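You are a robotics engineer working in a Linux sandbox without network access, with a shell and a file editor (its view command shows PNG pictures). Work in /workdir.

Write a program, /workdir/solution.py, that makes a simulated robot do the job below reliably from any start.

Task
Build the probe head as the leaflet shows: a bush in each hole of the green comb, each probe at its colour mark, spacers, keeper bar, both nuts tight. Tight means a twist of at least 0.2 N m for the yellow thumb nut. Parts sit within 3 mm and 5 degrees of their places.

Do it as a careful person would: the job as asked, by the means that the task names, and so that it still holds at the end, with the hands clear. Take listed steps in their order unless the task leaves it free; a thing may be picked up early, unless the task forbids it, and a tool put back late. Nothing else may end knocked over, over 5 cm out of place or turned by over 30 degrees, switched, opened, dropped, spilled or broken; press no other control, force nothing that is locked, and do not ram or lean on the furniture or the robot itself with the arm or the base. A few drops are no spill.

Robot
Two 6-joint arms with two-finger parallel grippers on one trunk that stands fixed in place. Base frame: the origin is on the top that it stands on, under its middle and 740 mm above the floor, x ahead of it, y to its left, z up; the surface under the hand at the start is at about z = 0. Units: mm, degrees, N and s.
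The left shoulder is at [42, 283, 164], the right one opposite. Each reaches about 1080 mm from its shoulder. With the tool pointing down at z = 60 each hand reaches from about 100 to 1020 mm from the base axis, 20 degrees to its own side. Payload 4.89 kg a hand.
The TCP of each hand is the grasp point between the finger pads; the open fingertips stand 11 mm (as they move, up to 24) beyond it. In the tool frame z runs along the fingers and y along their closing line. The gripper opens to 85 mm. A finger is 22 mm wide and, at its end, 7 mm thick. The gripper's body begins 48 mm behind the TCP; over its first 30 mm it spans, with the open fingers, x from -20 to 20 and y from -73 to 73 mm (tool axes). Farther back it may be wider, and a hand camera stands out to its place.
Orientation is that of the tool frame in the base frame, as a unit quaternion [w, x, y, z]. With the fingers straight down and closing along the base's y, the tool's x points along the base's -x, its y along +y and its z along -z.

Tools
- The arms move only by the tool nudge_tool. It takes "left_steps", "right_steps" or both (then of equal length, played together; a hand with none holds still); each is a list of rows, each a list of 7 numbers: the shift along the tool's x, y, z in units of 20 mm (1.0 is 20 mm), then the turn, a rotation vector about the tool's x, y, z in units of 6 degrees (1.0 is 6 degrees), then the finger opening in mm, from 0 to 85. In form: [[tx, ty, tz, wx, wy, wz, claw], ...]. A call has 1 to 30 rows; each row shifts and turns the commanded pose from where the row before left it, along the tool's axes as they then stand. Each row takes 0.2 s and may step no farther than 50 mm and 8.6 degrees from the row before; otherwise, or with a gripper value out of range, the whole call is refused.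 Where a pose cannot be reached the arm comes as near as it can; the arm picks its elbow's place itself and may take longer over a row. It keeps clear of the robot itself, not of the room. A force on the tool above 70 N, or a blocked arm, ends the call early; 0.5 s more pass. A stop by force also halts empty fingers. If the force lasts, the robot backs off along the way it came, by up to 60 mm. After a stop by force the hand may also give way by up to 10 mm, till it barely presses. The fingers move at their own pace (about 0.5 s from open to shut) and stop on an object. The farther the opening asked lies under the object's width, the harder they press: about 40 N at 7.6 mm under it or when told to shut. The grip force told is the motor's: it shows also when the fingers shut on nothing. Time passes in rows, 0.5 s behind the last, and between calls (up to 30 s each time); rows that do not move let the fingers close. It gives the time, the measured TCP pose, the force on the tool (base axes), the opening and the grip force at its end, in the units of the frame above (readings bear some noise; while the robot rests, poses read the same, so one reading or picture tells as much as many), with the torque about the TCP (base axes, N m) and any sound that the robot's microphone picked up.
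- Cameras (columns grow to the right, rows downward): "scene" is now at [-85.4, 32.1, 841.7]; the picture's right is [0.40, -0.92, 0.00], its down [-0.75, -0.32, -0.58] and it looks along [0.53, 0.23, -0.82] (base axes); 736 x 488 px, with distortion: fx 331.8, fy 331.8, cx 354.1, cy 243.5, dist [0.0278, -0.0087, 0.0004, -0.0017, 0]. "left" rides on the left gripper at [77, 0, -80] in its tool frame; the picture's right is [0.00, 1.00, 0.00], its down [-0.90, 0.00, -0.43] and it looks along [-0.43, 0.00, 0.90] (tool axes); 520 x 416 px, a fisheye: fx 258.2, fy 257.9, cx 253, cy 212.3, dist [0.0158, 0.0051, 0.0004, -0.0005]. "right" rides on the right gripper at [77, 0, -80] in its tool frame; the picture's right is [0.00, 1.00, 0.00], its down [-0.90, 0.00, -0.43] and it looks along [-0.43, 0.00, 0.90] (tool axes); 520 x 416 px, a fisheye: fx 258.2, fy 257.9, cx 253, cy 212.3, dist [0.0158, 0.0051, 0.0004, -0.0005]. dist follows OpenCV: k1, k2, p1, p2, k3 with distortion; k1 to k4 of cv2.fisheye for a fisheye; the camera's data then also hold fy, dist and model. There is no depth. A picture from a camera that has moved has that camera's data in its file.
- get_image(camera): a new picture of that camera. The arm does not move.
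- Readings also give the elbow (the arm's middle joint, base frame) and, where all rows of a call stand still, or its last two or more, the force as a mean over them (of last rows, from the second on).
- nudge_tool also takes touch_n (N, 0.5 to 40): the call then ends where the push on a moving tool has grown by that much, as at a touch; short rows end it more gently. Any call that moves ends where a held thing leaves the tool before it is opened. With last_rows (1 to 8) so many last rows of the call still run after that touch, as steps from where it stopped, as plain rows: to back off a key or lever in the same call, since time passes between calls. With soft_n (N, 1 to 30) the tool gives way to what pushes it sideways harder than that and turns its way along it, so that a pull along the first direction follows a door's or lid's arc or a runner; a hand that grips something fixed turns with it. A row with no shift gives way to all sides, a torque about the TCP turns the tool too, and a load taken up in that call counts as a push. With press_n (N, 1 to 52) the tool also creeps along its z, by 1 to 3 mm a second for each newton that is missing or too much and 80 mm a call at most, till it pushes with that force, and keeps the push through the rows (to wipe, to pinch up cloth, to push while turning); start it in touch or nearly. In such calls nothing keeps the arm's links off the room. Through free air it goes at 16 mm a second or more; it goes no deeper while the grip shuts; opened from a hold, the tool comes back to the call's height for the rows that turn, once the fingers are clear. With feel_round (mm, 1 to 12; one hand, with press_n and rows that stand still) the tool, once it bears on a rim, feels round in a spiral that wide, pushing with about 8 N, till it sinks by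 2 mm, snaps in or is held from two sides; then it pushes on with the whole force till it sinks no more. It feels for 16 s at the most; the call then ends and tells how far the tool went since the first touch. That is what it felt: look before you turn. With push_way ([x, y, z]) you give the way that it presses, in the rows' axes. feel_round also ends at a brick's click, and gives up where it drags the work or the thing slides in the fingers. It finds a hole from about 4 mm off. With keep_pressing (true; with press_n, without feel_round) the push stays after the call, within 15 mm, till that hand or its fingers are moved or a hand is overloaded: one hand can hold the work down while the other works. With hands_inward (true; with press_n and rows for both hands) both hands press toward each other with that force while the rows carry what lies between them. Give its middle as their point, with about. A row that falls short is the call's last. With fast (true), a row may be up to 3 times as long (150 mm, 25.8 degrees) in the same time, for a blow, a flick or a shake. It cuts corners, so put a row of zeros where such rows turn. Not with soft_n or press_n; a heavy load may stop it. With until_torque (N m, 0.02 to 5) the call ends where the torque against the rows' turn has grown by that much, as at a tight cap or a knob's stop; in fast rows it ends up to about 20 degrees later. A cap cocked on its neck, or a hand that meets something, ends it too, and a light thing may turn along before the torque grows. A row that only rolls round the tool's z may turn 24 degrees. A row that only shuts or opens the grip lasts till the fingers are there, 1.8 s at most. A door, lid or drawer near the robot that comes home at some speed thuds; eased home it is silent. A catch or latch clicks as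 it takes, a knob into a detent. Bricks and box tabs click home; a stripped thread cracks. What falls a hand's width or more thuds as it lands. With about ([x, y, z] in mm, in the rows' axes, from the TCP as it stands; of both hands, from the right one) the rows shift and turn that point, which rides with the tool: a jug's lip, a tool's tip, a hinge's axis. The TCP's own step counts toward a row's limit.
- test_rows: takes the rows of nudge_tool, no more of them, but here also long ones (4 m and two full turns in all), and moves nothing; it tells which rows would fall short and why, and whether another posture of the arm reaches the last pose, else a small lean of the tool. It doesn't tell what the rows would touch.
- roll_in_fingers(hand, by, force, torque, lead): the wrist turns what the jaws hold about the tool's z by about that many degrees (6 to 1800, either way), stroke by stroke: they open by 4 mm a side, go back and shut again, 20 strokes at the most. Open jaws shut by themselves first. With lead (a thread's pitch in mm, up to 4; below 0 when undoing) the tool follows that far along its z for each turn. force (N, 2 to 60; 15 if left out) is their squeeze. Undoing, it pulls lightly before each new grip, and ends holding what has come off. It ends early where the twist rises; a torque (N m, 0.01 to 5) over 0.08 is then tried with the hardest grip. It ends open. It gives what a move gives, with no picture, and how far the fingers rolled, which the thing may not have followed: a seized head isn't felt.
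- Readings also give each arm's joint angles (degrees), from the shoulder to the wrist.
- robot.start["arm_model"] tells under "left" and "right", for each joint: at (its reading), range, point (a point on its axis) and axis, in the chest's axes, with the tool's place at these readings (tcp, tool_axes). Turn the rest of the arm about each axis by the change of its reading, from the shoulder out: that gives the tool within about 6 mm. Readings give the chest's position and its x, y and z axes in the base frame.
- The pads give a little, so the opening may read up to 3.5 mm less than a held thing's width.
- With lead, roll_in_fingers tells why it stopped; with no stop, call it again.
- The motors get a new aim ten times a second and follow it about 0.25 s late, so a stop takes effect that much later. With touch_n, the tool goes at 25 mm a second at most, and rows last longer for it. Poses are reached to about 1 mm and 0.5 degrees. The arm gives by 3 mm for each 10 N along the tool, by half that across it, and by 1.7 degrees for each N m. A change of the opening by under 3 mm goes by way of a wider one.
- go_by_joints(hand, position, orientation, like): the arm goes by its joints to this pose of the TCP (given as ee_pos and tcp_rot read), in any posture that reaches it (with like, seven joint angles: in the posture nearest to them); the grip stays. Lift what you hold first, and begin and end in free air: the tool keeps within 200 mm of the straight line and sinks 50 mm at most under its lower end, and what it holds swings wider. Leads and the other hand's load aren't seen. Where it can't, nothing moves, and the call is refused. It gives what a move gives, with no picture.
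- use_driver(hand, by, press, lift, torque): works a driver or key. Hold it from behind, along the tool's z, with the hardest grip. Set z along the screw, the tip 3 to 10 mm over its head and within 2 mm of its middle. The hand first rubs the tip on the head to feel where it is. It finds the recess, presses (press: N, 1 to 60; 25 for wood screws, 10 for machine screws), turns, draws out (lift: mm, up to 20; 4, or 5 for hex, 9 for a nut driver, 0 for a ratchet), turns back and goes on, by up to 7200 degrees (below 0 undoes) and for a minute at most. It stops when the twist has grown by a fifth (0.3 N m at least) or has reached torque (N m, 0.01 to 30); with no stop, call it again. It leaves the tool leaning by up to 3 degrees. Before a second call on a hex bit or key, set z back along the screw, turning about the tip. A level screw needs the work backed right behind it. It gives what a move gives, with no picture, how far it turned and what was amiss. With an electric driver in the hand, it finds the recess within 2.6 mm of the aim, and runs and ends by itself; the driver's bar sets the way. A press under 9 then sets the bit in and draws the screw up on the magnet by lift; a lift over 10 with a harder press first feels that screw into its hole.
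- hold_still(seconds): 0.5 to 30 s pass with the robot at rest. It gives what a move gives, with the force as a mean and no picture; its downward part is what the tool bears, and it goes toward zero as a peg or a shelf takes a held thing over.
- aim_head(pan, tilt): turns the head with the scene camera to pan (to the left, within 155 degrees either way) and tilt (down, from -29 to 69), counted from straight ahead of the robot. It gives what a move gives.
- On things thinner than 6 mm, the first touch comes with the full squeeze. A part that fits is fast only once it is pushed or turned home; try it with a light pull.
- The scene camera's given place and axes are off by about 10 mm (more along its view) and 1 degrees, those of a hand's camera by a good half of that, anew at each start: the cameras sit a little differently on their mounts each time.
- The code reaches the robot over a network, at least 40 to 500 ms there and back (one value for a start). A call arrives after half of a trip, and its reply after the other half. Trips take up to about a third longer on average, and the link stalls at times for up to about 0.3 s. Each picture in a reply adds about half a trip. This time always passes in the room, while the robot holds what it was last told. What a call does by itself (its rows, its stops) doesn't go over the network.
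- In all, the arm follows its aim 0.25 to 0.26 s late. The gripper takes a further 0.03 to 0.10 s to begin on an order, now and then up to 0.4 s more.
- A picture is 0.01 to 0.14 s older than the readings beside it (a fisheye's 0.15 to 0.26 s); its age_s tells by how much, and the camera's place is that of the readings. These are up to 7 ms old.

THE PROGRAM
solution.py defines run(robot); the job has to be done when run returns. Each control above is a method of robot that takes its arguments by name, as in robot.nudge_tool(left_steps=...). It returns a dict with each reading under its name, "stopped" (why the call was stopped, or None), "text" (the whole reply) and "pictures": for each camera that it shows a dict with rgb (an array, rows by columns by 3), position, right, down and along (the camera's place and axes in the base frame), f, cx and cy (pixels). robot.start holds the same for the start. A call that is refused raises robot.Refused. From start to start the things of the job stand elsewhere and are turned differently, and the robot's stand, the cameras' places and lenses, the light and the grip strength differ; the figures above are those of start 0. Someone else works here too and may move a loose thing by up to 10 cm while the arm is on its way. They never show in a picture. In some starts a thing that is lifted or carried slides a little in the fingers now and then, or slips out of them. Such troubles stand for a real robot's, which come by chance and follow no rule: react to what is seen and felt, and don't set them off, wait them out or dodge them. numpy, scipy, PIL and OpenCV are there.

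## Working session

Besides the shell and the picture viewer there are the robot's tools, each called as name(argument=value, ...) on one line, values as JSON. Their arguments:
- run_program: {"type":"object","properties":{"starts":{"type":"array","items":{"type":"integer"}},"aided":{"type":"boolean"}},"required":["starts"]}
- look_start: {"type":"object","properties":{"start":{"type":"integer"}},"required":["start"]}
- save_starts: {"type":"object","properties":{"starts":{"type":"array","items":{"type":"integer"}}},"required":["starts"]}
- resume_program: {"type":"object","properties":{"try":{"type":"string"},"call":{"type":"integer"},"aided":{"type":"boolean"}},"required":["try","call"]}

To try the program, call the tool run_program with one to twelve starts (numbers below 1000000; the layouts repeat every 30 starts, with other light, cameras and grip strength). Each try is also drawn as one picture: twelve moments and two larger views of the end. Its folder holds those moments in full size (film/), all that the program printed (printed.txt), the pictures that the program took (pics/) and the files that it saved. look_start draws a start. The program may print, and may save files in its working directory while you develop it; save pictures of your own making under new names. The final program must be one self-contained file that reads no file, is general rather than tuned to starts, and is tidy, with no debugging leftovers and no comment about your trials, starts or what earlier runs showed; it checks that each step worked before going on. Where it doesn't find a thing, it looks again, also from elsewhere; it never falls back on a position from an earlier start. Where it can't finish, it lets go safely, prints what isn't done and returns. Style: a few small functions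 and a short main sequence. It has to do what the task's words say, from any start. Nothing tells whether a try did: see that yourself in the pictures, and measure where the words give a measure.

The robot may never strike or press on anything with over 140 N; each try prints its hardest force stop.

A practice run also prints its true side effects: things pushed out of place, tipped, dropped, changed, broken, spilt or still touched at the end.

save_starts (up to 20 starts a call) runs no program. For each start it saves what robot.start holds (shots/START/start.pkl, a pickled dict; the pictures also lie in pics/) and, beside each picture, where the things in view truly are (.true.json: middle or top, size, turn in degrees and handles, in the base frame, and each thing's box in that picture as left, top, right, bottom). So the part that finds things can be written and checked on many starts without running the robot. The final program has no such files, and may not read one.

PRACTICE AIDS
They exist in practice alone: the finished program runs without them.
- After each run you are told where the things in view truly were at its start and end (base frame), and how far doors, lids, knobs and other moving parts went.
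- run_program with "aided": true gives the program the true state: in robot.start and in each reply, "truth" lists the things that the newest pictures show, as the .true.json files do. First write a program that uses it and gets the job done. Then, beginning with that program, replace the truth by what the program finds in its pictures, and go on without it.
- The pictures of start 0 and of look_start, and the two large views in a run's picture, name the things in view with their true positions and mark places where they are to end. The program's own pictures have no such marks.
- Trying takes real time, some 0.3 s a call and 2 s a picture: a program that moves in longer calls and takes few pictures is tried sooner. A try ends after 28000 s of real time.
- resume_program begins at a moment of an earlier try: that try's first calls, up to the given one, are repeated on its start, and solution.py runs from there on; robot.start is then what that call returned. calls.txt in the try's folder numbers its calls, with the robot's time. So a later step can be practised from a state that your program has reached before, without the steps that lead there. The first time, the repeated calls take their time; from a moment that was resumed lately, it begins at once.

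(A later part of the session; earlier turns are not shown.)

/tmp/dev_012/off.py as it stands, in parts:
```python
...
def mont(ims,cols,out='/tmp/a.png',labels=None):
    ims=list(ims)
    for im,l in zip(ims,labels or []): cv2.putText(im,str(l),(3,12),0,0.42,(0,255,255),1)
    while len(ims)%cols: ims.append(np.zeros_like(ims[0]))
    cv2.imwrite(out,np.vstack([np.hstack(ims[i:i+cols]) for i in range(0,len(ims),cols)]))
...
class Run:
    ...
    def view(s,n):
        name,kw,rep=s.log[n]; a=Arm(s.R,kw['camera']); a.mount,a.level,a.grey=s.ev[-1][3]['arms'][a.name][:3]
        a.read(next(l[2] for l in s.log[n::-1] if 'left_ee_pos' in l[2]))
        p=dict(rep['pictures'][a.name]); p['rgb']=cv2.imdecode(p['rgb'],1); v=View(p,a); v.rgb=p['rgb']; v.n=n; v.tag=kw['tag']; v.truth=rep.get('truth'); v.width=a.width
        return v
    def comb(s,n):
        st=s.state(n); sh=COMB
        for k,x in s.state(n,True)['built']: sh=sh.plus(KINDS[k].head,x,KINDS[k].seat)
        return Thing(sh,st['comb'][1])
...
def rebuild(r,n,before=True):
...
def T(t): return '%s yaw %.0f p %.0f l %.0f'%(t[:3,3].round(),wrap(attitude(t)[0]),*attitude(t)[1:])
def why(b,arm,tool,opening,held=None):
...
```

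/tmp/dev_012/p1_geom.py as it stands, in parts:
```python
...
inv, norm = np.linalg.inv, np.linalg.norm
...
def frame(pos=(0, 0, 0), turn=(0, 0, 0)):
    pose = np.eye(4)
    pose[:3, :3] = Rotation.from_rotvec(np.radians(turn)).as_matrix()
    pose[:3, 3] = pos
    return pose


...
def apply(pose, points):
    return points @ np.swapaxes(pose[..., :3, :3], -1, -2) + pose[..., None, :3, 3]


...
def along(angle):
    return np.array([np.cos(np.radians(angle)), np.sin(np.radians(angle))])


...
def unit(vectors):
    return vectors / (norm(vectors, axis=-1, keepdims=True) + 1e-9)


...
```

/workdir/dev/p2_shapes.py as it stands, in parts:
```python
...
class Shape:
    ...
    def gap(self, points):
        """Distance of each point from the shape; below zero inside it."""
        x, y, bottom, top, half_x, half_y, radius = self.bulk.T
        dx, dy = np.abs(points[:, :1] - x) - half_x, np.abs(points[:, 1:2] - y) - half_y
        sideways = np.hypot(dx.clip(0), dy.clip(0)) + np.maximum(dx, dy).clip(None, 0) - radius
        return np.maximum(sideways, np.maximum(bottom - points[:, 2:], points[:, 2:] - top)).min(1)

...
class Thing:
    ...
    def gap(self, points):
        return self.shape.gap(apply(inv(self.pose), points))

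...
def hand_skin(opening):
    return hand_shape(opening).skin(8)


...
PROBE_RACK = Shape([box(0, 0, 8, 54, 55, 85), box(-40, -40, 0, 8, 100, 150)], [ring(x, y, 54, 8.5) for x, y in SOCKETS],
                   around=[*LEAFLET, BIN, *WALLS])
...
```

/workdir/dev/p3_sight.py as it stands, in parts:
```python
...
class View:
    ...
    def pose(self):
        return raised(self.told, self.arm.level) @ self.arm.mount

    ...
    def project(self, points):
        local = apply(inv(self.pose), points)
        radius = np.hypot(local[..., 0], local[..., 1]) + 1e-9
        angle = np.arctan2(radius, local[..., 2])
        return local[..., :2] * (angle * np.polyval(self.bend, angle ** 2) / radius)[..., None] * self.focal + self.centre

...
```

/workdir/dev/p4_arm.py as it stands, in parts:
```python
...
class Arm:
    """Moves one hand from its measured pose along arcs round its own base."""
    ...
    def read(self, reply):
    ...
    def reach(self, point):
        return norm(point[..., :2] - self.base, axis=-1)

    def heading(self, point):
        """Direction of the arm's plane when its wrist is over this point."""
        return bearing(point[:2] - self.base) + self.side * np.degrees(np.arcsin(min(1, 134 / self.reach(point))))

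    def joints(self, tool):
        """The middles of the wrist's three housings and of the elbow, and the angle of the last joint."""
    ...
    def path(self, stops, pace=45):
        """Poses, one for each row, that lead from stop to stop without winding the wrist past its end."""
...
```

```bash
cd /workdir; cat dev/off.py; cat /tmp/t7.py
```

```text
import pickle,time,sys,glob
for f in sorted(glob.glob('/workdir/dev/p[0-9]_*.py')): exec(compile(open(f).read(),f,'exec'))
np.set_printoptions(precision=2,suppress=True,linewidth=200)
def load(run):
    log=pickle.load(open(f'/workdir/runs/{run}/log.pkl','rb'))
    class R: start=log[0][2]
    arms={n:Arm(R,n) for n in('left','right')}; views=[]
    for i,(name,kw,rep) in enumerate(log):
        if 'left_ee_pos' in rep:
            for a in arms.values(): a.read(rep)
        if name=='get_image':
            a=arms[kw['camera']]; p=dict(rep['pictures'][a.name]); p['rgb']=cv2.imdecode(p['rgb'],1)
            v=View(p,a); v.tag=kw['tag']; v.truth=rep.get('truth'); v.rgb=p['rgb']; v.n=i; v.width=a.width; views.append(v)
    return arms,views,log
def draw(v,things=(),sc=2,box=None,mask=False,dots=True):
    im=cv2.resize(v.rgb[...,::-1],None,fx=sc,fy=sc,interpolation=cv2.INTER_CUBIC)
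    if mask: im[cv2.resize(v.open,None,fx=sc,fy=sc)<0.5,2]=160
    for t in things:
        for u in v.project(v.outline(t)[0]): cv2.circle(im,tuple(np.clip(np.round((u+.5)*sc-.5),-9999,9999).astype(int)),1 if sc>2.5 else 0,(255,0,255),-1)
    if box is not None:
        c=((v.project(np.array([box[0]],float))[0]+.5)*sc).astype(int); h=int(box[1]*sc); im=cv2.getRectSubPix(im,(2*h,2*h),(float(c[0]),float(c[1])))
    return im[::-1,::-1].copy()
def mont(ims,cols,out='/tmp/a.png',labels=None):
    ims=list(ims)
    for im,l in zip(ims,labels or []): cv2.putText(im,str(l),(3,12),0,0.42,(0,255,255),1)
    while len(ims)%cols: ims.append(np.zeros_like(ims[0]))
    cv2.imwrite(out,np.vstack([np.hstack(ims[i:i+cols]) for i in range(0,len(ims),cols)]))
def loadc(s,run='007'):
    arms,views,log=load(f'{run}_start{s}'); M=pickle.load(open('/workdir/dev/mounts.pkl','rb'))
    for n in arms:
        if (s,n) in M: arms[n].mount,arms[n].level=M[s,n]
    for v in views: v.mask()
    for a in arms.values():
        vs=[v for v in views if v.tag=='calib' and v.arm is a]
        if vs: a.grey=np.median(np.vstack([v.image[v.open==1] for v in vs]),axis=0)
    return arms,views,log
def tcomb(truth):
    tr=[t for t in truth if 'comb' in t['name']]
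    return Thing(COMB,flat(*tr[0]['centre'][:2],tr[0]['yaw'])) if tr else None

SH={"bush":BUSH,"red contact":RED_PROBE,"black contact":BLACK_PROBE,"spacer":SPACER,"nut":NUT}
def tparts(truth):
    out=[]
    for t in truth:
        k=[k for k in SH if k in t['name'] and 'comb' not in t['name'] and 'board' not in t['name']]
        if k: out.append((SH[k[0]],np.array(t['centre'],float),t['yaw'],t['tilt'],t['name']))
    return out
def at(kind,mid,yaw=0,tilt=0):
    sh=kind.shape; return Thing(sh,flat(mid[0],mid[1],yaw,mid[2])@frame(turn=(0,tilt,0))@frame((0,0,-sh.solids[:,3].max()/2)),kind)
def ortho(vs,z,x0,x1,y0,y1,sc=1.0,grid=50,origin=(0,0)):
    X,Y=np.meshgrid(np.arange(x1,x0,-1/sc),np.arange(y1,y0,-1/sc),indexing='ij'); P=np.dstack([X+origin[0],Y+origin[1],X*0+z]); tot=0;W=1e-9
    for v in vs:
        uv=v.project(P).astype(np.float32); w=(cv2.remap(v.open,uv,None,1)*unit(v.pose[:3,3]-P)[...,2].clip(0)**4)[...,None]
        tot=tot+cv2.remap(v.rgb[...,::-1].copy(),uv,None,cv2.INTER_CUBIC)*w; W=W+w
    im=(tot/W).astype(np.uint8)
    for x in range(int(np.ceil(x0/grid))*grid,int(x1),grid):
        r=int((x1-x)*sc); im[r:r+1,::4]=(0,255,255); cv2.putText(im,str(x),(0,r),0,0.4,(0,255,255))
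    for y in range(int(np.ceil(y0/grid))*grid,int(y1),grid):
        r=int((y1-y)*sc); im[::4,r:r+1]=(0,255,255); cv2.putText(im,str(y),(r,10),0,0.4,(0,255,255))
    return im
KINDS={k.name:k for k in PLACES}
class Run:
    def __init__(s,run):
        s.log=pickle.load(open(f'/workdir/runs/{run}/log.pkl','rb')); s.ev=pickle.load(open(f'/workdir/runs/{run}/events.pkl','rb'))
        class R: start=s.log[0][2]
        s.R=R; s.pics=[i for i,l in enumerate(s.log) if l[0]=='get_image']
    def state(s,n,before=False):
        if before: return [e for e in s.ev if e[0]<n][-1][3]
        return next((e for e in s.ev if e[0]>=n),s.ev[-1])[3]
    def view(s,n):
        name,kw,rep=s.log[n]; a=Arm(s.R,kw['camera']); a.mount,a.level,a.grey=s.ev[-1][3]['arms'][a.name][:3]
        a.read(next(l[2] for l in s.log[n::-1] if 'left_ee_pos' in l[2]))
        p=dict(rep['pictures'][a.name]); p['rgb']=cv2.imdecode(p['rgb'],1); v=View(p,a); v.rgb=p['rgb']; v.n=n; v.tag=kw['tag']; v.truth=rep.get('truth'); v.width=a.width
        return v
    def comb(s,n):
        st=s.state(n); sh=COMB
        for k,x in s.state(n,True)['built']: sh=sh.plus(KINDS[k].head,x,KINDS[k].seat)
        return Thing(sh,st['comb'][1])
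    def held(s,v,before=False):
        h=s.state(v.n,before)['arms'][v.arm.name][3]
        return h and Thing(KINDS[h[0]].shape,v.tool@h[1],KINDS[h[0]])
    def tagged(s,end,a=0,b=1e9): return [n for n in s.pics if s.log[n][1]['tag'].endswith(end) and a<=n<=b]
def shots(s):
    out={}
    for f in glob.glob(f'/workdir/shots/{s}/pics/*.true.json'):
        import json; d=json.load(open(f))
        for t in (d if isinstance(d,list) else d.get('things',d)): out[t['name'],tuple(t['centre'])]=t
    return list(out.values())
class Mock:
    Refused=RuntimeError
    def __init__(s,start): s.start=start; s.tests=0
    def test_rows(s,**k): s.tests+=1; return {'text':'ok'}
def rebuild(r,n,before=True):
    st=r.state(n,before) if isinstance(n,int) else n; job=Job(Mock(r.R.start)); b=job.bench; sh=COMB
    for k,x in st['built']: sh=sh.plus(KINDS[k].head,x,KINDS[k].seat); job.built.append((KINDS[k],x))
    b.comb=Thing(sh,st['comb'][1]); b.racks={(PROBE_RACK if k=='probe' else BUSH_RACK):Thing(PROBE_RACK if k=='probe' else BUSH_RACK,v[1]) for k,v in st['racks'].items()}
    b.parts=[Thing(KINDS[k].shape,p,KINDS[k],sc) for k,p,sc in st['parts']]
    rep=next(l[2] for l in r.log[n::-1] if 'left_ee_pos' in l[2])
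    for a in (job.left,job.right):
        a.mount,a.level,a.grey,h,a.opening,a.parked=st['arms'][a.name]; a.read(rep); a.held=h and Thing(KINDS[h[0]].shape,h[1],KINDS[h[0]])
    job.arm=getattr(job,st['arm']); job.has_surveyed=[job.left,job.right]; return job
def nearest_views(r,c,count,a=0,b=1e9):
    got=[]
    for n in [n for n in r.pics if a<=n<=b]:
        p=list(r.log[n][2]['pictures'].values())[0]; d=unit(c-p['position'])
        got.append((-(d@p['along'])+norm(c-p['position'])/1000,n))
    return [n for _,n in sorted(got)[:count]]
def truth_near(r,c,a=0,b=10**9):
    out=[]
    for i,l in list(enumerate(r.log))[a:b]:
        for t in l[2].get('truth') or []:
            if norm(np.array(t['centre'])-c)<15:
                k=(t['name'],tuple(t['centre']),t['yaw'],t['tilt'])
                if not out or out[-1][1]!=k: out.append((i,k))
    return out
def P(p): return '%s%d(%d,%d,%d t%d)'%(p.kind.name[:2],100*p.score,*p.middle,np.degrees(np.arccos(np.clip(p.pose[2,2],-1,1))))
def T(t): return '%s yaw %.0f p %.0f l %.0f'%(t[:3,3].round(),wrap(attitude(t)[0]),*attitude(t)[1:])
def why(b,arm,tool,opening,held=None):
    hand,hs=apply(raised(tool,2),hand_skin(round(opening))),arm.joints(tool)[0]; out=[]
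    nm=lambda t:t.kind.name if t.kind else 'comb' if t is b.comb else 'prack' if t.shape is PROBE_RACK else 'brack'
    if hand[:,2].min()<3.4: out.append('floor')
    for t in b.things:
        if t.gap(hand).min()<3.4: out.append(('hand',nm(t),hand[t.gap(hand).argmin()].round().tolist()))
        if t.gap(hs).min()<64: out.append(('housing',nm(t),int(t.gap(hs).argmin())))
        if held and t.gap(apply(tool,held.skin(20))).min()<5: out.append(('held',nm(t)))
    sh=arm.shoulder(tool); studs=apply(b.comb.pose,np.array([(x,0,160) for x in STUDS]))
    if sh.gap(studs).min()<10: out.append('shoulder-comb')
    if held and sh.gap(apply(tool,held.skin(20))).min()<10: out.append('shoulder-held')
    if arm.effort(tool)==np.inf: out.append('effort')
    return out
exec(open('/workdir/dev/off.py').read())
r=Run('012_start6')
def seg(p,a,b): t=np.clip((p-a)@(b-a)/((b-a)@(b-a)),0,1); return norm(p-a-t[:,None]*(b-a),axis=1)
for n in (498,794):
    job=rebuild(r,n-1,True); arm=job.left; b=job.bench
    st=[e for e in r.ev if e[0]<n and e[3]['arms']['left'][3]][-1][3]; held=Thing(BAR.shape,st['arms']['left'][3][1],BAR)
    print(n,T(arm.pose),r.log[n][2]['left_joint angles'] if 'left_joint angles' in r.log[n][2] else '', r.log[n][2]['left_elbow'],r.log[n][2]['left_ee_pos'])
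    p=arm.pose
    for i,row in enumerate(r.log[n][1]['left_steps'][:15]):
        p=p@frame(np.array(row[:3])*20,np.array(row[3:6])*6); pts=apply(p,held.skin(10)); hs,_=arm.joints(p)
        ac=np.append(along(arm.heading(hs[0])+90),0); off=-138*ac
        d=seg(pts,np.append(arm.base,164)+off,hs[3]+off)
        print('  ',i+1,T(p),'shoulder %.0f upper %.0f'%(arm.shoulder(p).gap(pts).min(),d.min()),pts[d.argmin()].round(),'elbow',hs[3].round(),why(b,arm,p,30,held))
print(r.R.start['arm_model']['left'])
```

```bash
cd /workdir; export OMP_NUM_THREADS=1; cat > /tmp/t9.py <<'E'
exec(open('/workdir/dev/off.py').read())
r=Run('013_start1')
for n in range(150,168):
    name,kw,rep=r.log[n]
    print(n,name,kw.get('tag'),len(kw.get('left_steps',[])),rep.get('left_ee_pos'),rep.get('left_joint angles'),rep.get('left_elbow'))
    if name=='test_rows' or n in (164,165): print('    ',[l for l in rep['text'].split('\n') if not l.startswith(('left_','right_','chest','time'))])
for n in (164,165):
    if r.log[n][0]!='nudge_tool': continue
    job=rebuild(r,n-1,True); arm=job.left; b=job.bench; p=arm.pose
    print(n,T(p))
    for i,row in enumerate(r.log[n][1]['left_steps']):
        p=p@frame(np.array(row[:3])*20,np.array(row[3:6])*6); hs,roll=arm.joints(p)
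        print('  ',i+1,T(p),'r %.0f roll %.0f'%(arm.reach(hs[0]),roll),'elbow',hs[3].round(),why(b,arm,p,30))
E
python /tmp/t9.py
```

```text
150 nudge_tool add/insert 5 [280.1, 53.1, 184.5] [71.2, 9.7, 0.0, 128.6, 130.0, 157.6, -81.0] [75.3, 348.4, 587.0]
151 get_image add/insert/aim/look_at_held 0 None None None
152 nudge_tool add/insert/aim 22 [278.9, 49.0, 103.9] [71.5, 21.6, 0.0, 130.9, 143.5, 157.5, -80.1] [103.3, 270.4, 554.7]
153 get_image add/insert/aim/look_at_held 0 None None None
154 nudge_tool add/insert/aim 2 [280.9, 51.9, 103.2] [71.1, 21.8, 0.0, 131.3, 144.0, 157.8, -80.1] [104.9, 267.6, 560.1]
155 get_image add/insert/aim/look_at_held 0 None None None
156 nudge_tool add/insert/aim 2 [280.4, 51.2, 103.3] [71.2, 21.8, 0.0, 131.1, 143.7, 157.8, -79.9] [104.9, 267.6, 560.1]
157 nudge_tool add/insert 9 [280.8, 51.5, 96.2] [71.2, 22.9, 0.0, 131.3, 145.0, 157.8, -79.9] [105.3, 262.3, 552.7]
158 nudge_tool add/insert 5 [280.2, 53.2, 76.7] [71.2, 27.0, 0.0, 133.4, 156.5, 158.1, -85.1] [113.1, 233.5, 543.0]
159 nudge_tool add/insert 3 [280.3, 53.1, 76.6] [71.2, 27.0, 0.0, 133.4, 156.7, 158.1, -85.1] [114.0, 237.6, 542.9]
160 nudge_tool add/insert 1 [280.3, 53.1, 76.7] [71.2, 27.0, 0.0, 133.4, 156.6, 158.1, -85.1] [115.8, 235.6, 542.2]
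161 nudge_tool add/inspect 5 [281.0, 52.5, 112.3] [71.2, 21.0, 0.0, 132.9, 150.3, 158.1, -85.3] [102.6, 275.2, 561.0]
162 get_image add/inspect 0 None None None
163 nudge_tool add/fetch 7 [280.9, 52.4, 170.9] [71.2, 12.0, 0.0, 130.9, 139.2, 158.1, -85.2] [84.4, 336.1, 578.7]
164 test_rows add/fetch 30 None None None
     ['every row is in reach']
165 nudge_tool add/fetch 30 [330.5, 43.9, 122.7] [67.5, 41.2, 0.0, 128.7, 200.7, 172.2, -65.9] [164.3, 160.3, 486.3]
     ["left joints allow a turn about the tool's z of: [0.0, 0.0]", 'the left forearm leant on something, up to 595 N', 'head pan, tilt: [9.3, 63.0]', 'hardest press of base, trunk or arm so far: 570 N', 'stops so far: 1, the hardest at 186 N', 'stopped in row 2 (left hand): the force on the tool passed its limit at 186 N (the readings are from after the stop); the commanded pose is now the measured one']
166 nudge_tool add/inspect 5 [347.4, 16.9, 114.5] [66.9, 43.0, 0.1, 123.6, 196.0, 172.3, -59.5] [164.7, 148.2, 478.4]
167 get_image add/inspect 0 None None None
165 [281.  52. 171.] yaw -159 p -68 l 1
   1 [281.  52. 185.] yaw -159 p -68 l 1 r 445 roll -85 elbow [ 84. 350. 582.] []
   2 [300.  63. 185.] yaw -152 p -66 l 1 r 460 roll -77 elbow [ 86. 357. 583.] []
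   3 [318.  75. 185.] yaw -145 p -64 l 1 r 474 roll -71 elbow [ 90. 358. 583.] []
   4 [336.  87. 185.] yaw -138 p -62 l 1 r 487 roll -66 elbow [ 95. 358. 583.] []
   5 [353. 101. 185.] yaw -131 p -59 l 1 r 500 roll -62 elbow [102. 357. 582.] []
   6 [369. 115. 185.] yaw -124 p -57 l 1 r 511 roll -58 elbow [109. 357. 581.] []
   7 [385. 130. 185.] yaw -117 p -55 l 1 r 521 roll -55 elbow [116. 357. 581.] []
   8 [400. 146. 185.] yaw -110 p -53 l 1 r 530 roll -53 elbow [123. 358. 580.] []
   9 [414. 163. 185.] yaw -103 p -51 l 1 r 538 roll -51 elbow [130. 361. 579.] []
   10 [427. 180. 185.] yaw -96 p -48 l 1 r 545 roll -48 elbow [137. 364. 578.] []
   11 [440. 199. 185.] yaw -89 p -46 l 1 r 551 roll -46 elbow [142. 369. 578.] []
   12 [451. 217. 185.] yaw -82 p -44 l 1 r 555 roll -44 elbow [147. 374. 577.] []
   13 [462. 237. 185.] yaw -75 p -42 l 0 r 559 roll -42 elbow [150. 381. 577.] []
   14 [472. 257. 185.] yaw -68 p -40 l 0 r 561 roll -41 elbow [153. 387. 577.] []
   15 [480. 277. 185.] yaw -60 p -38 l 0 r 562 roll -39 elbow [154. 395. 578.] []
   16 [488. 298. 185.] yaw -53 p -35 l 0 r 562 roll -37 elbow [153. 402. 578.] []
   17 [495. 320. 185.] yaw -46 p -33 l 0 r 561 roll -35 elbow [151. 409. 579.] []
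   18 [500. 341. 185.] yaw -39 p -31 l 0 r 559 roll -32 elbow [148. 416. 580.] []
   19 [505. 363. 185.] yaw -32 p -29 l 0 r 556 roll -30 elbow [143. 422. 581.] []
   20 [508. 386. 185.] yaw -25 p -27 l 0 r 552 roll -28 elbow [137. 428. 582.] []
   21 [510. 408. 185.] yaw -18 p -24 l 0 r 547 roll -25 elbow [131. 432. 583.] []
   22 [511. 431. 185.] yaw -11 p -22 l 0 r 541 roll -23 elbow [123. 435. 584.] []
   23 [511. 454. 185.] yaw -4 p -20 l 0 r 535 roll -20 elbow [115. 437. 585.] []
   24 [510. 476. 185.] yaw 3 p -18 l 0 r 528 roll -17 elbow [106. 438. 586.] []
   25 [508. 499. 185.] yaw 10 p -16 l 0 r 520 roll -14 elbow [ 98. 437. 587.] []
   26 [504. 522. 185.] yaw 17 p -14 l 0 r 512 roll -11 elbow [ 89. 436. 588.] []
   27 [500. 544. 185.] yaw 24 p -11 l 0 r 504 roll -7 elbow [ 81. 433. 588.] []
   28 [494. 566. 185.] yaw 31 p -9 l 0 r 496 roll -4 elbow [ 73. 429. 589.] []
   29 [487. 588. 185.] yaw 38 p -7 l 0 r 487 roll -0 elbow [ 66. 425. 589.] []
   30 [487. 588. 148.] yaw 38 p -7 l 0 r 487 roll -0 elbow [ 80. 436. 588.] []
```

```bash
cd /workdir; export OMP_NUM_THREADS=1; cat > /tmp/t10.py <<'E'
exec(open('/workdir/dev/off.py').read())
import os
def seg(p,a,b): t=np.clip((p-a)@(b-a)/((b-a)@(b-a)),0,1); return norm(p-a-t[:,None]*(b-a),axis=1)
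for run in sorted(glob.glob('/workdir/runs/01[123]_*')):
    run=os.path.basename(run)
    try: r=Run(run)
    except Exception as e: print(run,e); continue
    arms={n:Arm(r.R,n) for n in('left','right')}; out=[]
    for i,(name,kw,rep) in enumerate(r.log):
        if name=='nudge_tool':
            a=arms['left' if 'left_steps' in kw else 'right']; p=a.pose; best=(999,)
            for row in kw[a.name+'_steps']:
                p=p@frame(np.array(row[:3])*20,np.array(row[3:6])*6); hs,roll=a.joints(p)
                ac=np.append(along(a.heading(hs[0])+90),0)*a.side
                if p[:3,2]@ac>0.3:
                    pts=apply(p,hand_skin(40)); d=seg(pts,hs[2],hs[3]); best=min(best,(round(d.min()),round(np.degrees(np.arccos(-p[:3,2]@ac))),round(roll),i,kw['tag'][-12:]))
            if best[0]<999: out.append(best)
        if 'left_ee_pos' in rep:
            for a in arms.values(): a.read(rep)
    print(run,sorted(out)[:2],max(out,key=lambda b:b[1],default=None),[i for i,l in enumerate(r.log) if 'leant' in l[2].get('text','')][:2])
E
python /tmp/t10.py; ls runs/013_start1 runs/013_start1/film
```

```text
011_start0 [] None []
011_start1 [(64, 133, -69, 164, 'add/fetch'), (71, 128, -70, 151, 'add/insert')] (75, 144, -113, 152, 'add/insert') []
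011_start10 [(33, 147, -39, 185, 'add/fetch'), (33, 147, -38, 177, 'tch/put_down')] (33, 147, -38, 177, 'tch/put_down') []
011_start12 [] None []
011_start15 [(116, 109, 78, 170, 'add/insert'), (116, 109, 98, 181, 'add/insert')] (116, 109, 78, 170, 'add/insert') []
011_start16 [] None []
011_start19 [(109, 119, 76, 241, 'd/fetch/pick'), (109, 119, 76, 243, 'add/inspect')] (109, 120, 76, 246, 'add/inspect') []
011_start5 [] None []
011_start6 [(114, 112, 49, 683, 'add/insert'), (114, 113, 49, 685, 'park')] (114, 113, 49, 685, 'park') []
011_start7 [] None []
012_start1 [(67, 130, -68, 164, 'add/fetch'), (75, 126, -72, 148, 'add/insert')] (79, 141, -114, 149, 'add/insert') []
012_start10 [(110, 118, -70, 631, 'add/inspect'), (110, 118, -69, 629, 'd/fetch/pick')] (110, 118, -69, 629, 'd/fetch/pick') []
012_start11 [(103, 118, 115, 193, 'd/fetch/pick'), (103, 118, 115, 195, 'd/fetch/pick')] (104, 118, 115, 191, 'd/fetch/pick') []
012_start12 [(27, 151, 41, 491, 'add/put_down'), (31, 148, 50, 469, 'add/insert')] (52, 158, 66, 471, 'd/insert/aim') []
012_start15 [(116, 109, 75, 172, 'add/insert'), (116, 109, 96, 187, 'add/use/park')] (116, 109, 75, 172, 'add/insert') []
012_start19 [(116, 110, 86, 358, 'd/fetch/pick'), (116, 110, 86, 360, 'd/fetch/pick')] (116, 110, 87, 356, 'd/fetch/pick') []
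012_start2 [] None []
012_start5 [] None []
012_start6 [(70, 126, -61, 208, 'add/insert'), (81, 122, -68, 223, 'add/insert')] (70, 126, -61, 208, 'add/insert') [498]
012_start9 [(95, 115, 52, 661, 'd/fetch/pick'), (95, 115, 52, 663, 'd/fetch/pick')] (110, 119, -57, 459, 'd/fetch/pick') []
013_start1 [(15, 172, -57, 620, 'add/inspect'), (20, 172, -59, 321, 'add/inspect')] (21, 172, -66, 166, 'add/inspect') [165, 166]
013_start10 [(116, 109, 96, 194, 'd/fetch/pick'), (116, 110, 97, 192, 'd/fetch/pick')] (116, 110, 97, 192, 'd/fetch/pick') []
013_start13 [] None []
013_start14 [(95, 114, -52, 38, 'survey'), (95, 115, -52, 35, 'survey')] (95, 115, -52, 35, 'survey') []
013_start15 [(116, 109, 70, 179, 'add/insert'), (116, 109, 96, 196, 'add/use/park')] (116, 110, 99, 187, 'd/insert/aim') [642]
013_start17 [(111, 117, -61, 491, 'd/fetch/pick'), (112, 116, -59, 493, 'd/fetch/pick')] (111, 117, -61, 491, 'd/fetch/pick') [500]
013_start18 [(63, 134, 70, 428, 'add/use/park'), (74, 137, 156, 423, 'add/insert')] (87, 138, 156, 416, 'add/insert') [422, 423]
013_start3 [] None []
013_start4 [(94, 115, -54, 35, 'survey'), (94, 115, -54, 40, 'carry_comb')] (94, 115, -54, 35, 'survey') []
013_start5 [(116, 110, -57, 388, 'd/fetch/pick'), (116, 110, -57, 389, 'd/fetch/pick')] (116, 110, -57, 388, 'd/fetch/pick') []
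013_start6 [(70, 128, -67, 265, 'add/insert'), (111, 108, -75, 283, 'add/use/park')] (70, 128, -67, 265, 'add/insert') []
013_start8 [(95, 114, -52, 35, 'survey'), (95, 115, -52, 40, 'carry_comb')] (100, 120, -117, 656, 'd/fetch/pick') []
runs/013_start1:
calls.txt
events.pkl
film
film.png
log.pkl
pics
printed.txt
solution.py

runs/013_start1/film:
00_0s.png
01_23s.png
02_42s.png
03_68s.png
04_89s.png
05_109s.png
06_142s.png
07_175s.png
08_217s.png
09_263s.png
10_308s.png
11_348s.png
```

```bash
cd /workdir; export OMP_NUM_THREADS=1; cat > /tmp/t11.py <<'E'
exec(open('/workdir/dev/off.py').read())
import os
for run in sorted(glob.glob('/workdir/runs/01[123]_*')):
    run=os.path.basename(run); r=Run(run)
    for i,(name,kw,rep) in enumerate(r.log):
        t=rep.get('text','')
        if 'leant' in t and not (run=='013_start1' and i>166):
            a=kw.get('hand') or ('left' if 'left_steps' in kw else 'right'); arm=Arm(r.R,a); arm.read(rep)
            print(run,i,kw['tag'],a,T(arm.pose),rep[a+'_joint angles'],rep[a+'_elbow'],[l for l in t.split('\n') if 'leant' in l or 'hardest press' in l])
    print(run,[l for l in r.log[-1][2]['text'].split('\n') if 'hardest' in l])
E
python /tmp/t11.py
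```

```text
011_start0 []
011_start1 []
011_start10 []
011_start12 []
011_start15 []
011_start16 []
011_start19 []
011_start5 []
011_start6 []
011_start7 []
012_start1 []
012_start10 []
012_start11 []
012_start12 []
012_start15 []
012_start19 []
012_start2 []
012_start5 []
012_start6 498 add/fetch/put_down left [161. 637. 184.] yaw 129 p -30 l 1 [-110.5, -25.2, 0.0, 131.1, 76.8, 81.2, 16.6] [133.9, 253.3, 548.6] ['the left upper arm leant on something, up to 20 N']
012_start6 ['stops so far: 1, the hardest at 98 N']
012_start9 []
013_start1 165 add/fetch left [330.  44. 123.] yaw -152 p -79 l 55 [67.5, 41.2, 0.0, 128.7, 200.7, 172.2, -65.9] [164.3, 160.3, 486.3] ['the left forearm leant on something, up to 595 N', 'hardest press of base, trunk or arm so far: 570 N']
013_start1 166 add/inspect left [347.  17. 114.] yaw -149 p -77 l 60 [66.9, 43.0, 0.1, 123.6, 196.0, 172.3, -59.5] [164.7, 148.2, 478.4] ['the left forearm leant on something, up to 579 N', 'hardest press of base, trunk or arm so far: 570 N']
013_start1 []
013_start10 []
013_start13 []
013_start14 []
013_start15 642 add/fetch/pick right [173. -19.  71.] yaw 48 p -0 l -0 [55.5, 2.3, 0.0, 132.5, 134.7, 90.1, 7.1] [63.5, -400.9, 589.1] ['the right forearm leant on something, up to 10 N']
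013_start15 []
013_start17 500 add/fetch/put_down right [187. -10. 185.] yaw 30 p -63 l 0 [45.9, 26.2, 0.0, 88.4, 52.2, 75.6, 7.1] [189.7, -280.5, 545.5] ['the right forearm leant on something, up to 20 N']
013_start17 []
013_start18 422 add/insert right [185.   7.  84.] yaw -152 p -69 l -0 [79.4, 43.2, 0.0, 142.7, 244.7, 137.3, -155.8] [109.7, -134.6, 473.9] ['the right forearm leant on something, up to 93 N', 'hardest press of base, trunk or arm so far: 93 N']
013_start18 423 add/insert right [185.   7.  84.] yaw -152 p -70 l -0 [79.3, 43.5, 0.0, 142.7, 245.3, 137.2, -156.0] [108.1, -131.2, 471.7] ['the right forearm leant on something, up to 112 N', 'hardest press of base, trunk or arm so far: 109 N']
013_start18 424 add/insert right [185.   6.  84.] yaw -152 p -70 l -0 [79.2, 43.6, 0.0, 142.9, 246.0, 136.8, -156.5] [108.8, -130.0, 472.9] ['the right forearm leant on something, up to 81 N', 'hardest press of base, trunk or arm so far: 109 N']
013_start18 425 add/inspect right [185.   7. 120.] yaw -152 p -70 l -0 [79.2, 35.6, 0.0, 144.1, 239.2, 136.8, -156.4] [98.9, -176.1, 508.7] ['the right forearm leant on something, up to 6 N', 'hardest press of base, trunk or arm so far: 109 N']
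013_start18 ['hardest press of base, trunk or arm so far: 109 N']
013_start3 []
013_start4 []
013_start5 []
013_start6 []
013_start8 []
```

View /workdir/runs/013_start1/film/08_217s.png

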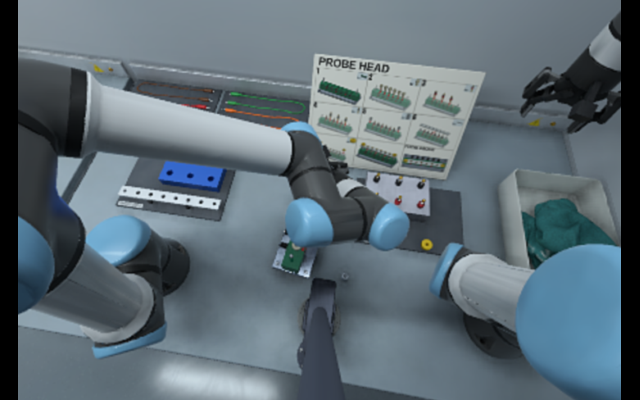

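View /workdir/runs/013_start1/film.png

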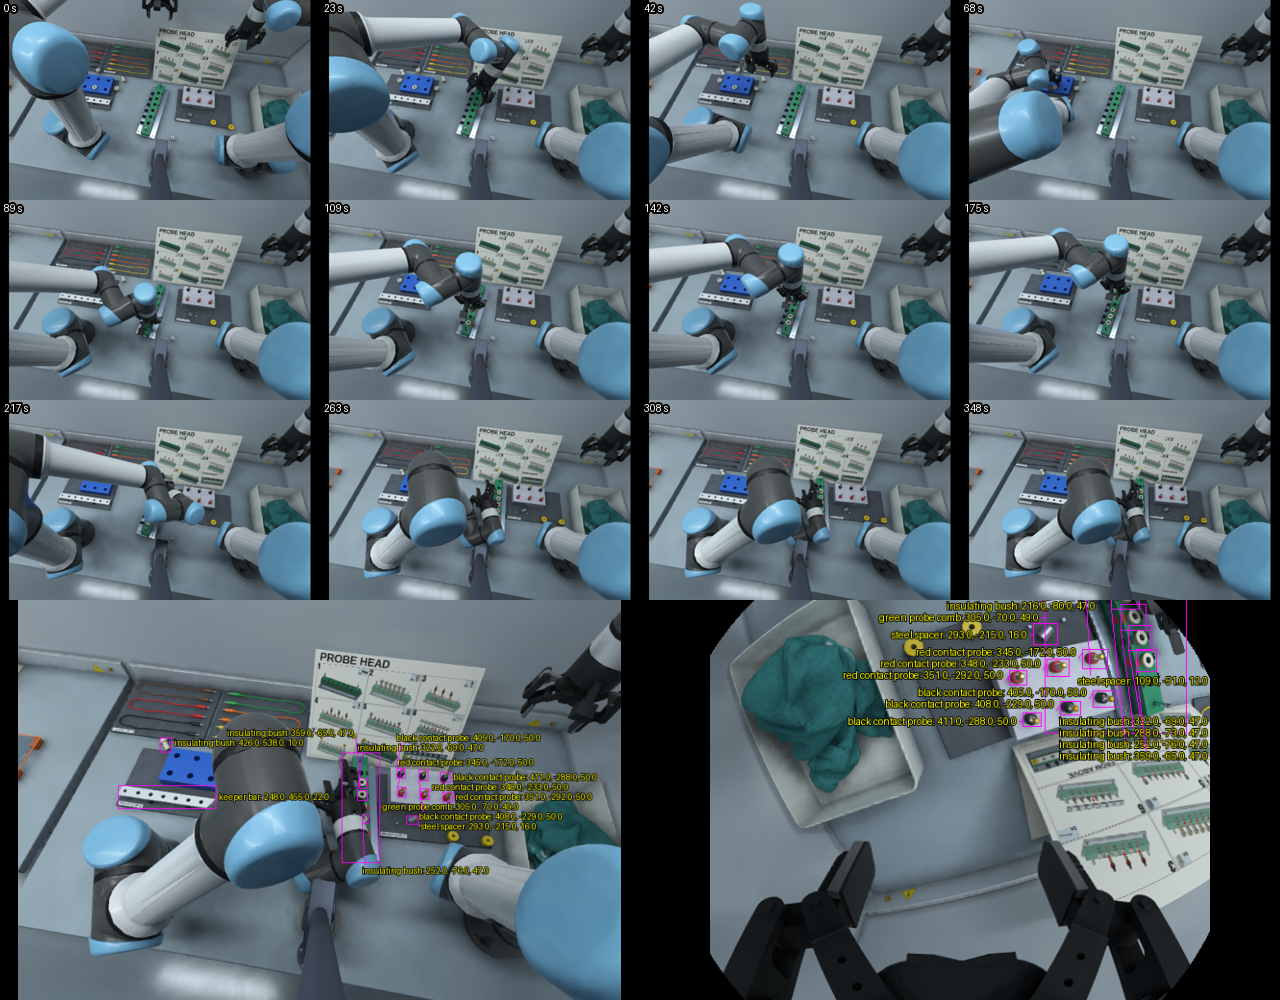

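```bash
cd /workdir; export OMP_NUM_THREADS=1; cat > /tmp/t12.py <<'E'
exec(open('/workdir/dev/off.py').read())
def seg(p,a,b): t=np.clip((p-a)@(b-a)/((b-a)@(b-a)),0,1); return norm(p-a-t[:,None]*(b-a),axis=1)
for run,n in (('013_start1',165),('013_start15',642),('013_start17',500),('013_start18',422),('012_start12',491),('012_start12',471)):
    r=Run(run); job=rebuild(r,n-1,True); kw=r.log[n][1]; a=job.left if 'left_steps' in kw else job.right; b=job.bench; p=a.pose
    print(run,n,a.name,T(p),'rack',b.racks[PROBE_RACK].pose[:2,3],'comb',b.comb.pose[:2,3])
    rows=kw[a.name+'_steps']
    for i,row in enumerate([[0]*7]+rows):
        p=p@frame(np.array(row[:3])*20,np.array(row[3:6])*6); hs,roll=a.joints(p)
        if run=='013_start1' and i>4: break
        if len(rows)>8 and i%2 and run!='013_start1': continue
        pts=apply(p,hand_skin(40)); d=seg(pts,hs[2],hs[3])
        fa=np.linspace(hs[2],hs[3],10)
        print('  ',i,T(p),'c',hs[0].round(),'k',hs[1].round(),'e',hs[2].round(),'hand-fa %.0f'%d.min(),'leaf',b.racks[PROBE_RACK].gap(hs[:3]).round(),b.racks[PROBE_RACK].gap(fa).min().round())
E
python /tmp/t12.py
```

```text
013_start1 165 left [281.  52. 171.] yaw -159 p -68 l 1 rack [ 345.96 -164.  ] comb [241.21  65.31]
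   0 [281.  52. 171.] yaw -159 p -68 l 1 c [ 70. -25. 261.] k [ 38.  69. 267.] e [158. 110. 267.] hand-fa 58 leaf [228. 259. 231.] 231.0
   1 [281.  52. 185.] yaw -159 p -68 l 1 c [ 70. -25. 275.] k [ 38.  69. 281.] e [158. 110. 281.] hand-fa 58 leaf [228. 273. 231.] 231.0
   2 [300.  63. 185.] yaw -152 p -66 l 1 c [103. -38. 284.] k [ 66.  53. 303.] e [183. 101. 303.] hand-fa 66 leaf [230. 261. 249.] 249.0
   3 [318.  75. 185.] yaw -145 p -64 l 1 c [139. -48. 292.] k [ 97.  38. 320.] e [211.  94. 320.] hand-fa 57 leaf [238. 266. 260.] 260.0
   4 [336.  87. 185.] yaw -138 p -62 l 1 c [176. -53. 300.] k [129.  28. 335.] e [240.  91. 335.] hand-fa 48 leaf [246. 281. 245.] 245.0
013_start15 642 right [167. -23.  62.] yaw 60 p 4 l 0 rack [398.27 -15.37] comb [313.65 265.57]
   0 [167. -23.  62.] yaw 60 p 4 l 0 c [159. -38. 303.] k [ 102. -120.  296.] e [ 207. -192.  296.] hand-fa 129 leaf [249. 216. 196.] 131.0
   2 [167. -23. 144.] yaw 60 p 4 l 0 c [159. -38. 385.] k [ 102. -120.  378.] e [ 207. -192.  378.] hand-fa 129 leaf [285. 278. 278.] 71.0
   4 [169. -21. 185.] yaw 54 p 2 l 0 c [164. -29. 427.] k [ 108. -111.  423.] e [ 213. -183.  423.] hand-fa 129 leaf [327. 323. 323.] 59.0
   6 [170. -20. 147.] yaw 49 p 0 l 0 c [170. -20. 389.] k [ 114. -103.  389.] e [ 219. -174.  389.] hand-fa 129 leaf [293. 289. 289.] 84.0
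   8 [170. -20.  70.] yaw 49 p 0 l 0 c [170. -20. 312.] k [ 114. -103.  312.] e [ 219. -174.  312.] hand-fa 129 leaf [258. 227. 212.] 134.0
   10 [170. -20.  70.] yaw 49 p 0 l 0 c [170. -20. 312.] k [ 114. -103.  312.] e [ 219. -174.  312.] hand-fa 129 leaf [258. 227. 212.] 134.0
013_start17 500 right [ 234. -123.   46.] yaw -8 p 28 l -0 rack [398.43 -65.  ] comb [262.63 178.92]
   0 [ 234. -123.   46.] yaw -8 p 28 l -0 c [ 122. -107.  260.] k [  65. -186.  235.] e [ 167. -260.  235.] hand-fa 113 leaf [222. 223. 135.] 135.0
   2 [ 234. -123.   92.] yaw -8 p 28 l -0 c [ 122. -107.  306.] k [  65. -186.  282.] e [ 167. -260.  282.] hand-fa 113 leaf [252. 223. 182.] 125.0
   4 [ 234. -123.  139.] yaw -8 p 28 l -0 c [ 122. -107.  352.] k [  65. -186.  328.] e [ 167. -260.  328.] hand-fa 113 leaf [266. 228. 228.] 78.0
   6 [ 234. -123.  185.] yaw -8 p 28 l -0 c [ 122. -107.  399.] k [  65. -186.  374.] e [ 167. -260.  374.] hand-fa 113 leaf [299. 274. 274.] 46.0
   8 [ 230. -107.  185.] yaw -2 p 15 l -0 c [ 168. -104.  419.] k [ 101. -177.  402.] e [ 195. -262.  402.] hand-fa 121 leaf [319. 302. 302.] 59.0
   10 [225. -91. 185.] yaw 3 p 2 l -0 c [217. -91. 427.] k [ 144. -159.  424.] e [ 230. -252.  424.] hand-fa 128 leaf [327. 324. 317.] 85.0
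   12 [219. -75. 185.] yaw 8 p -11 l -0 c [265. -68. 422.] k [ 190. -132.  439.] e [ 273. -228.  439.] hand-fa 133 leaf [294. 339. 298.] 119.0
   14 [212. -58. 185.] yaw 14 p -24 l -0 c [308. -35. 406.] k [238. -94. 443.] e [ 320. -192.  443.] hand-fa 136 leaf [262. 321. 263.] 158.0
   16 [205. -42. 185.] yaw 19 p -37 l -0 c [343.   6. 378.] k [281. -48. 435.] e [ 365. -144.  435.] hand-fa 139 leaf [228. 289. 235.] 203.0
   18 [196. -26. 185.] yaw 25 p -50 l -0 c [365.  51. 340.] k [317.   6. 415.] e [404. -87. 415.] hand-fa 139 leaf [200. 255. 201.] 201.0
   20 [186. -11. 185.] yaw 30 p -63 l -0 c [374.  98. 294.] k [341.  64. 382.] e [433. -24. 382.] hand-fa 139 leaf [174. 229. 173.] 173.0
   22 [186. -11. 185.] yaw 30 p -63 l -0 c [374.  98. 294.] k [341.  64. 382.] e [433. -24. 382.] hand-fa 139 leaf [174. 229. 173.] 173.0
013_start18 422 right [186.   7. 116.] yaw -152 p -69 l -0 rack [ 397.64 -165.57] comb [316.9   76.19]
   0 [186.   7. 116.] yaw -152 p -69 l -0 c [-14. -98. 201.] k [ -24. -149.  116.] e [ 101. -173.  116.] hand-fa 80 leaf [272. 282. 157.] 156.0
   1 [186.   7. 116.] yaw -152 p -69 l -0 c [-14. -98. 201.] k [ -24. -149.  116.] e [ 101. -173.  116.] hand-fa 80 leaf [272. 282. 157.] 156.0
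   2 [186.   7. 116.] yaw -152 p -69 l -0 c [-14. -98. 201.] k [ -24. -149.  116.] e [ 101. -173.  116.] hand-fa 80 leaf [272. 282. 157.] 156.0
   3 [186.   7. 116.] yaw -152 p -69 l -0 c [-14. -98. 201.] k [ -24. -149.  116.] e [ 101. -173.  116.] hand-fa 80 leaf [272. 282. 157.] 156.0
   4 [186.   7. 116.] yaw -152 p -69 l -0 c [-14. -98. 201.] k [ -24. -149.  116.] e [ 101. -173.  116.] hand-fa 80 leaf [272. 282. 157.] 156.0
   5 [186.   7. 116.] yaw -152 p -69 l -0 c [-14. -98. 201.] k [ -24. -149.  116.] e [ 101. -173.  116.] hand-fa 80 leaf [272. 282. 157.] 156.0
012_start12 491 right [126. 174. 130.] yaw 173 p -70 l 0 rack [ 397.82 -165.86] comb [274.66 156.64]
   0 [126. 174. 130.] yaw 173 p -70 l 0 c [-99. 201. 214.] k [-96. 109. 254.] e [ 31. 115. 254.] hand-fa 51 leaf [440. 390. 284.] 274.0
   2 [126. 174. 167.] yaw 173 p -70 l 0 c [-99. 201. 250.] k [-96. 109. 290.] e [ 31. 115. 290.] hand-fa 51 leaf [440. 390. 284.] 284.0
   4 [129. 168. 185.] yaw 166 p -70 l 0 c [-92. 223. 269.] k [-89. 142. 328.] e [ 37. 146. 328.] hand-fa 28 leaf [447. 400. 320.] 320.0
   6 [134. 155. 185.] yaw 152 p -70 l 0 c [-66. 263. 269.] k [-67. 201. 347.] e [ 60. 200. 347.] hand-fa 35 leaf [455. 414. 339.] 339.0
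   8 [138. 143. 185.] yaw 137 p -70 l 0 c [-28. 297. 269.] k [-31. 246. 355.] e [ 96. 238. 355.] hand-fa 47 leaf [454. 418. 347.] 342.0
   10 [143. 130. 185.] yaw 123 p -70 l 0 c [ 20. 321. 269.] k [ 15. 277. 359.] e [141. 261. 359.] hand-fa 58 leaf [445. 412. 351.] 334.0
   12 [147. 117. 185.] yaw 108 p -70 l 0 c [ 76. 332. 269.] k [ 68. 294. 361.] e [193. 268. 361.] hand-fa 69 leaf [428. 398. 341.] 326.0
   14 [151. 104. 185.] yaw 94 p -70 l 0 c [136. 330. 269.] k [126. 295. 362.] e [248. 260. 362.] hand-fa 85 leaf [405. 375. 303.] 303.0
   16 [155.  91. 185.] yaw 79 p -70 l 0 c [197. 314. 269.] k [184. 281. 363.] e [303. 236. 363.] hand-fa 105 leaf [356. 349. 264.] 264.0
   18 [158.  78. 185.] yaw 65 p -70 l 0 c [254. 284. 270.] k [239. 252. 363.] e [353. 196. 363.] hand-fa 128 leaf [291. 308. 223.] 223.0
   20 [161.  65. 185.] yaw 51 p -70 l 0 c [306. 240. 270.] k [287. 210. 363.] e [396. 144. 363.] hand-fa 134 leaf [234. 267. 189.] 189.0
   22 [164.  52. 185.] yaw 36 p -69 l 0 c [347. 186. 270.] k [326. 157. 363.] e [427.  80. 363.] hand-fa 141 leaf [192. 238. 166.] 166.0
   24 [167.  39. 185.] yaw 22 p -69 l 0 c [377. 123. 270.] k [351.  95. 362.] e [445.   9. 362.] hand-fa 147 leaf [170. 219. 160.] 160.0
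   26 [169.  26. 185.] yaw 7 p -69 l 0 c [394.  55. 270.] k [363.  27. 361.] e [447. -68. 361.] hand-fa 153 leaf [153. 207. 158.] 158.0
   28 [170.  20. 163.] yaw 0 p -69 l 0 c [397.  20. 248.] k [363.  -7. 338.] e [ 442. -106.  338.] hand-fa 156 leaf [148. 198. 151.] 151.0
   30 [170.  20. 119.] yaw 0 p -69 l 0 c [397.  20. 204.] k [363.  -7. 295.] e [ 442. -106.  295.] hand-fa 156 leaf [127. 184. 135.] 135.0
012_start12 471 right [128. 175. 136.] yaw 173 p -69 l -0 rack [ 397.82 -165.86] comb [274.27 157.11]
   0 [128. 175. 136.] yaw 173 p -69 l -0 c [-97. 202. 221.] k [-94. 109. 259.] e [ 33. 114. 259.] hand-fa 52 leaf [438. 388. 281.] 280.0
   1 [128. 175. 132.] yaw 173 p -69 l -0 c [-97. 201. 217.] k [-94. 108. 255.] e [ 33. 113. 255.] hand-fa 52 leaf [438. 388. 281.] 276.0
   2 [128. 174. 129.] yaw 173 p -69 l -0 c [-97. 200. 213.] k [-94. 108. 251.] e [ 33. 112. 251.] hand-fa 52 leaf [438. 388. 281.] 272.0
   3 [128. 174. 125.] yaw 174 p -70 l -0 c [-98. 200. 209.] k [-94. 107. 247.] e [ 33. 112. 247.] hand-fa 53 leaf [438. 388. 281.] 268.0
   4 [128. 174. 125.] yaw 174 p -70 l -0 c [-98. 200. 209.] k [-94. 107. 247.] e [ 33. 112. 247.] hand-fa 53 leaf [438. 388. 281.] 268.0
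```

```bash
cd /workdir; export OMP_NUM_THREADS=1; cat > /tmp/t13.py <<'E'
exec(open('/workdir/dev/off.py').read())
import os
ims=[];L=[]
P0=np.array([-20,0,120.])
for run in ('013_start18','013_start1','012_start12','013_start17','013_start15','013_start6'):
    r=Run(run); got=[]
    for n in r.pics:
        p=list(r.log[n][2]['pictures'].values())[0]; d=unit(P0-p['position'])
        if d@p['along']>0.75: got.append((p['position'][2]-300*(d@p['along']),n))
    for _,n in sorted(got)[:2]:
        v=r.view(n); im=v.rgb[...,::-1].copy()
        for x,c in ((0,(0,255,255)),(-100,(255,0,255)),(100,(0,255,0))):
            for u in v.project(np.array([(x,0,z) for z in range(0,400,20)],float)): cv2.circle(im,tuple(np.clip(u,-999,9999).astype(int)),1,c,-1)
        ims.append(im[::-1,::-1].copy()); L.append('%s %d %s'%(run,n,v.pose[:3,3].round()))
mont(ims[:9],3,labels=L)
E
rm -f /tmp/a.png; python /tmp/t13.py
```

```text
(no output)
```

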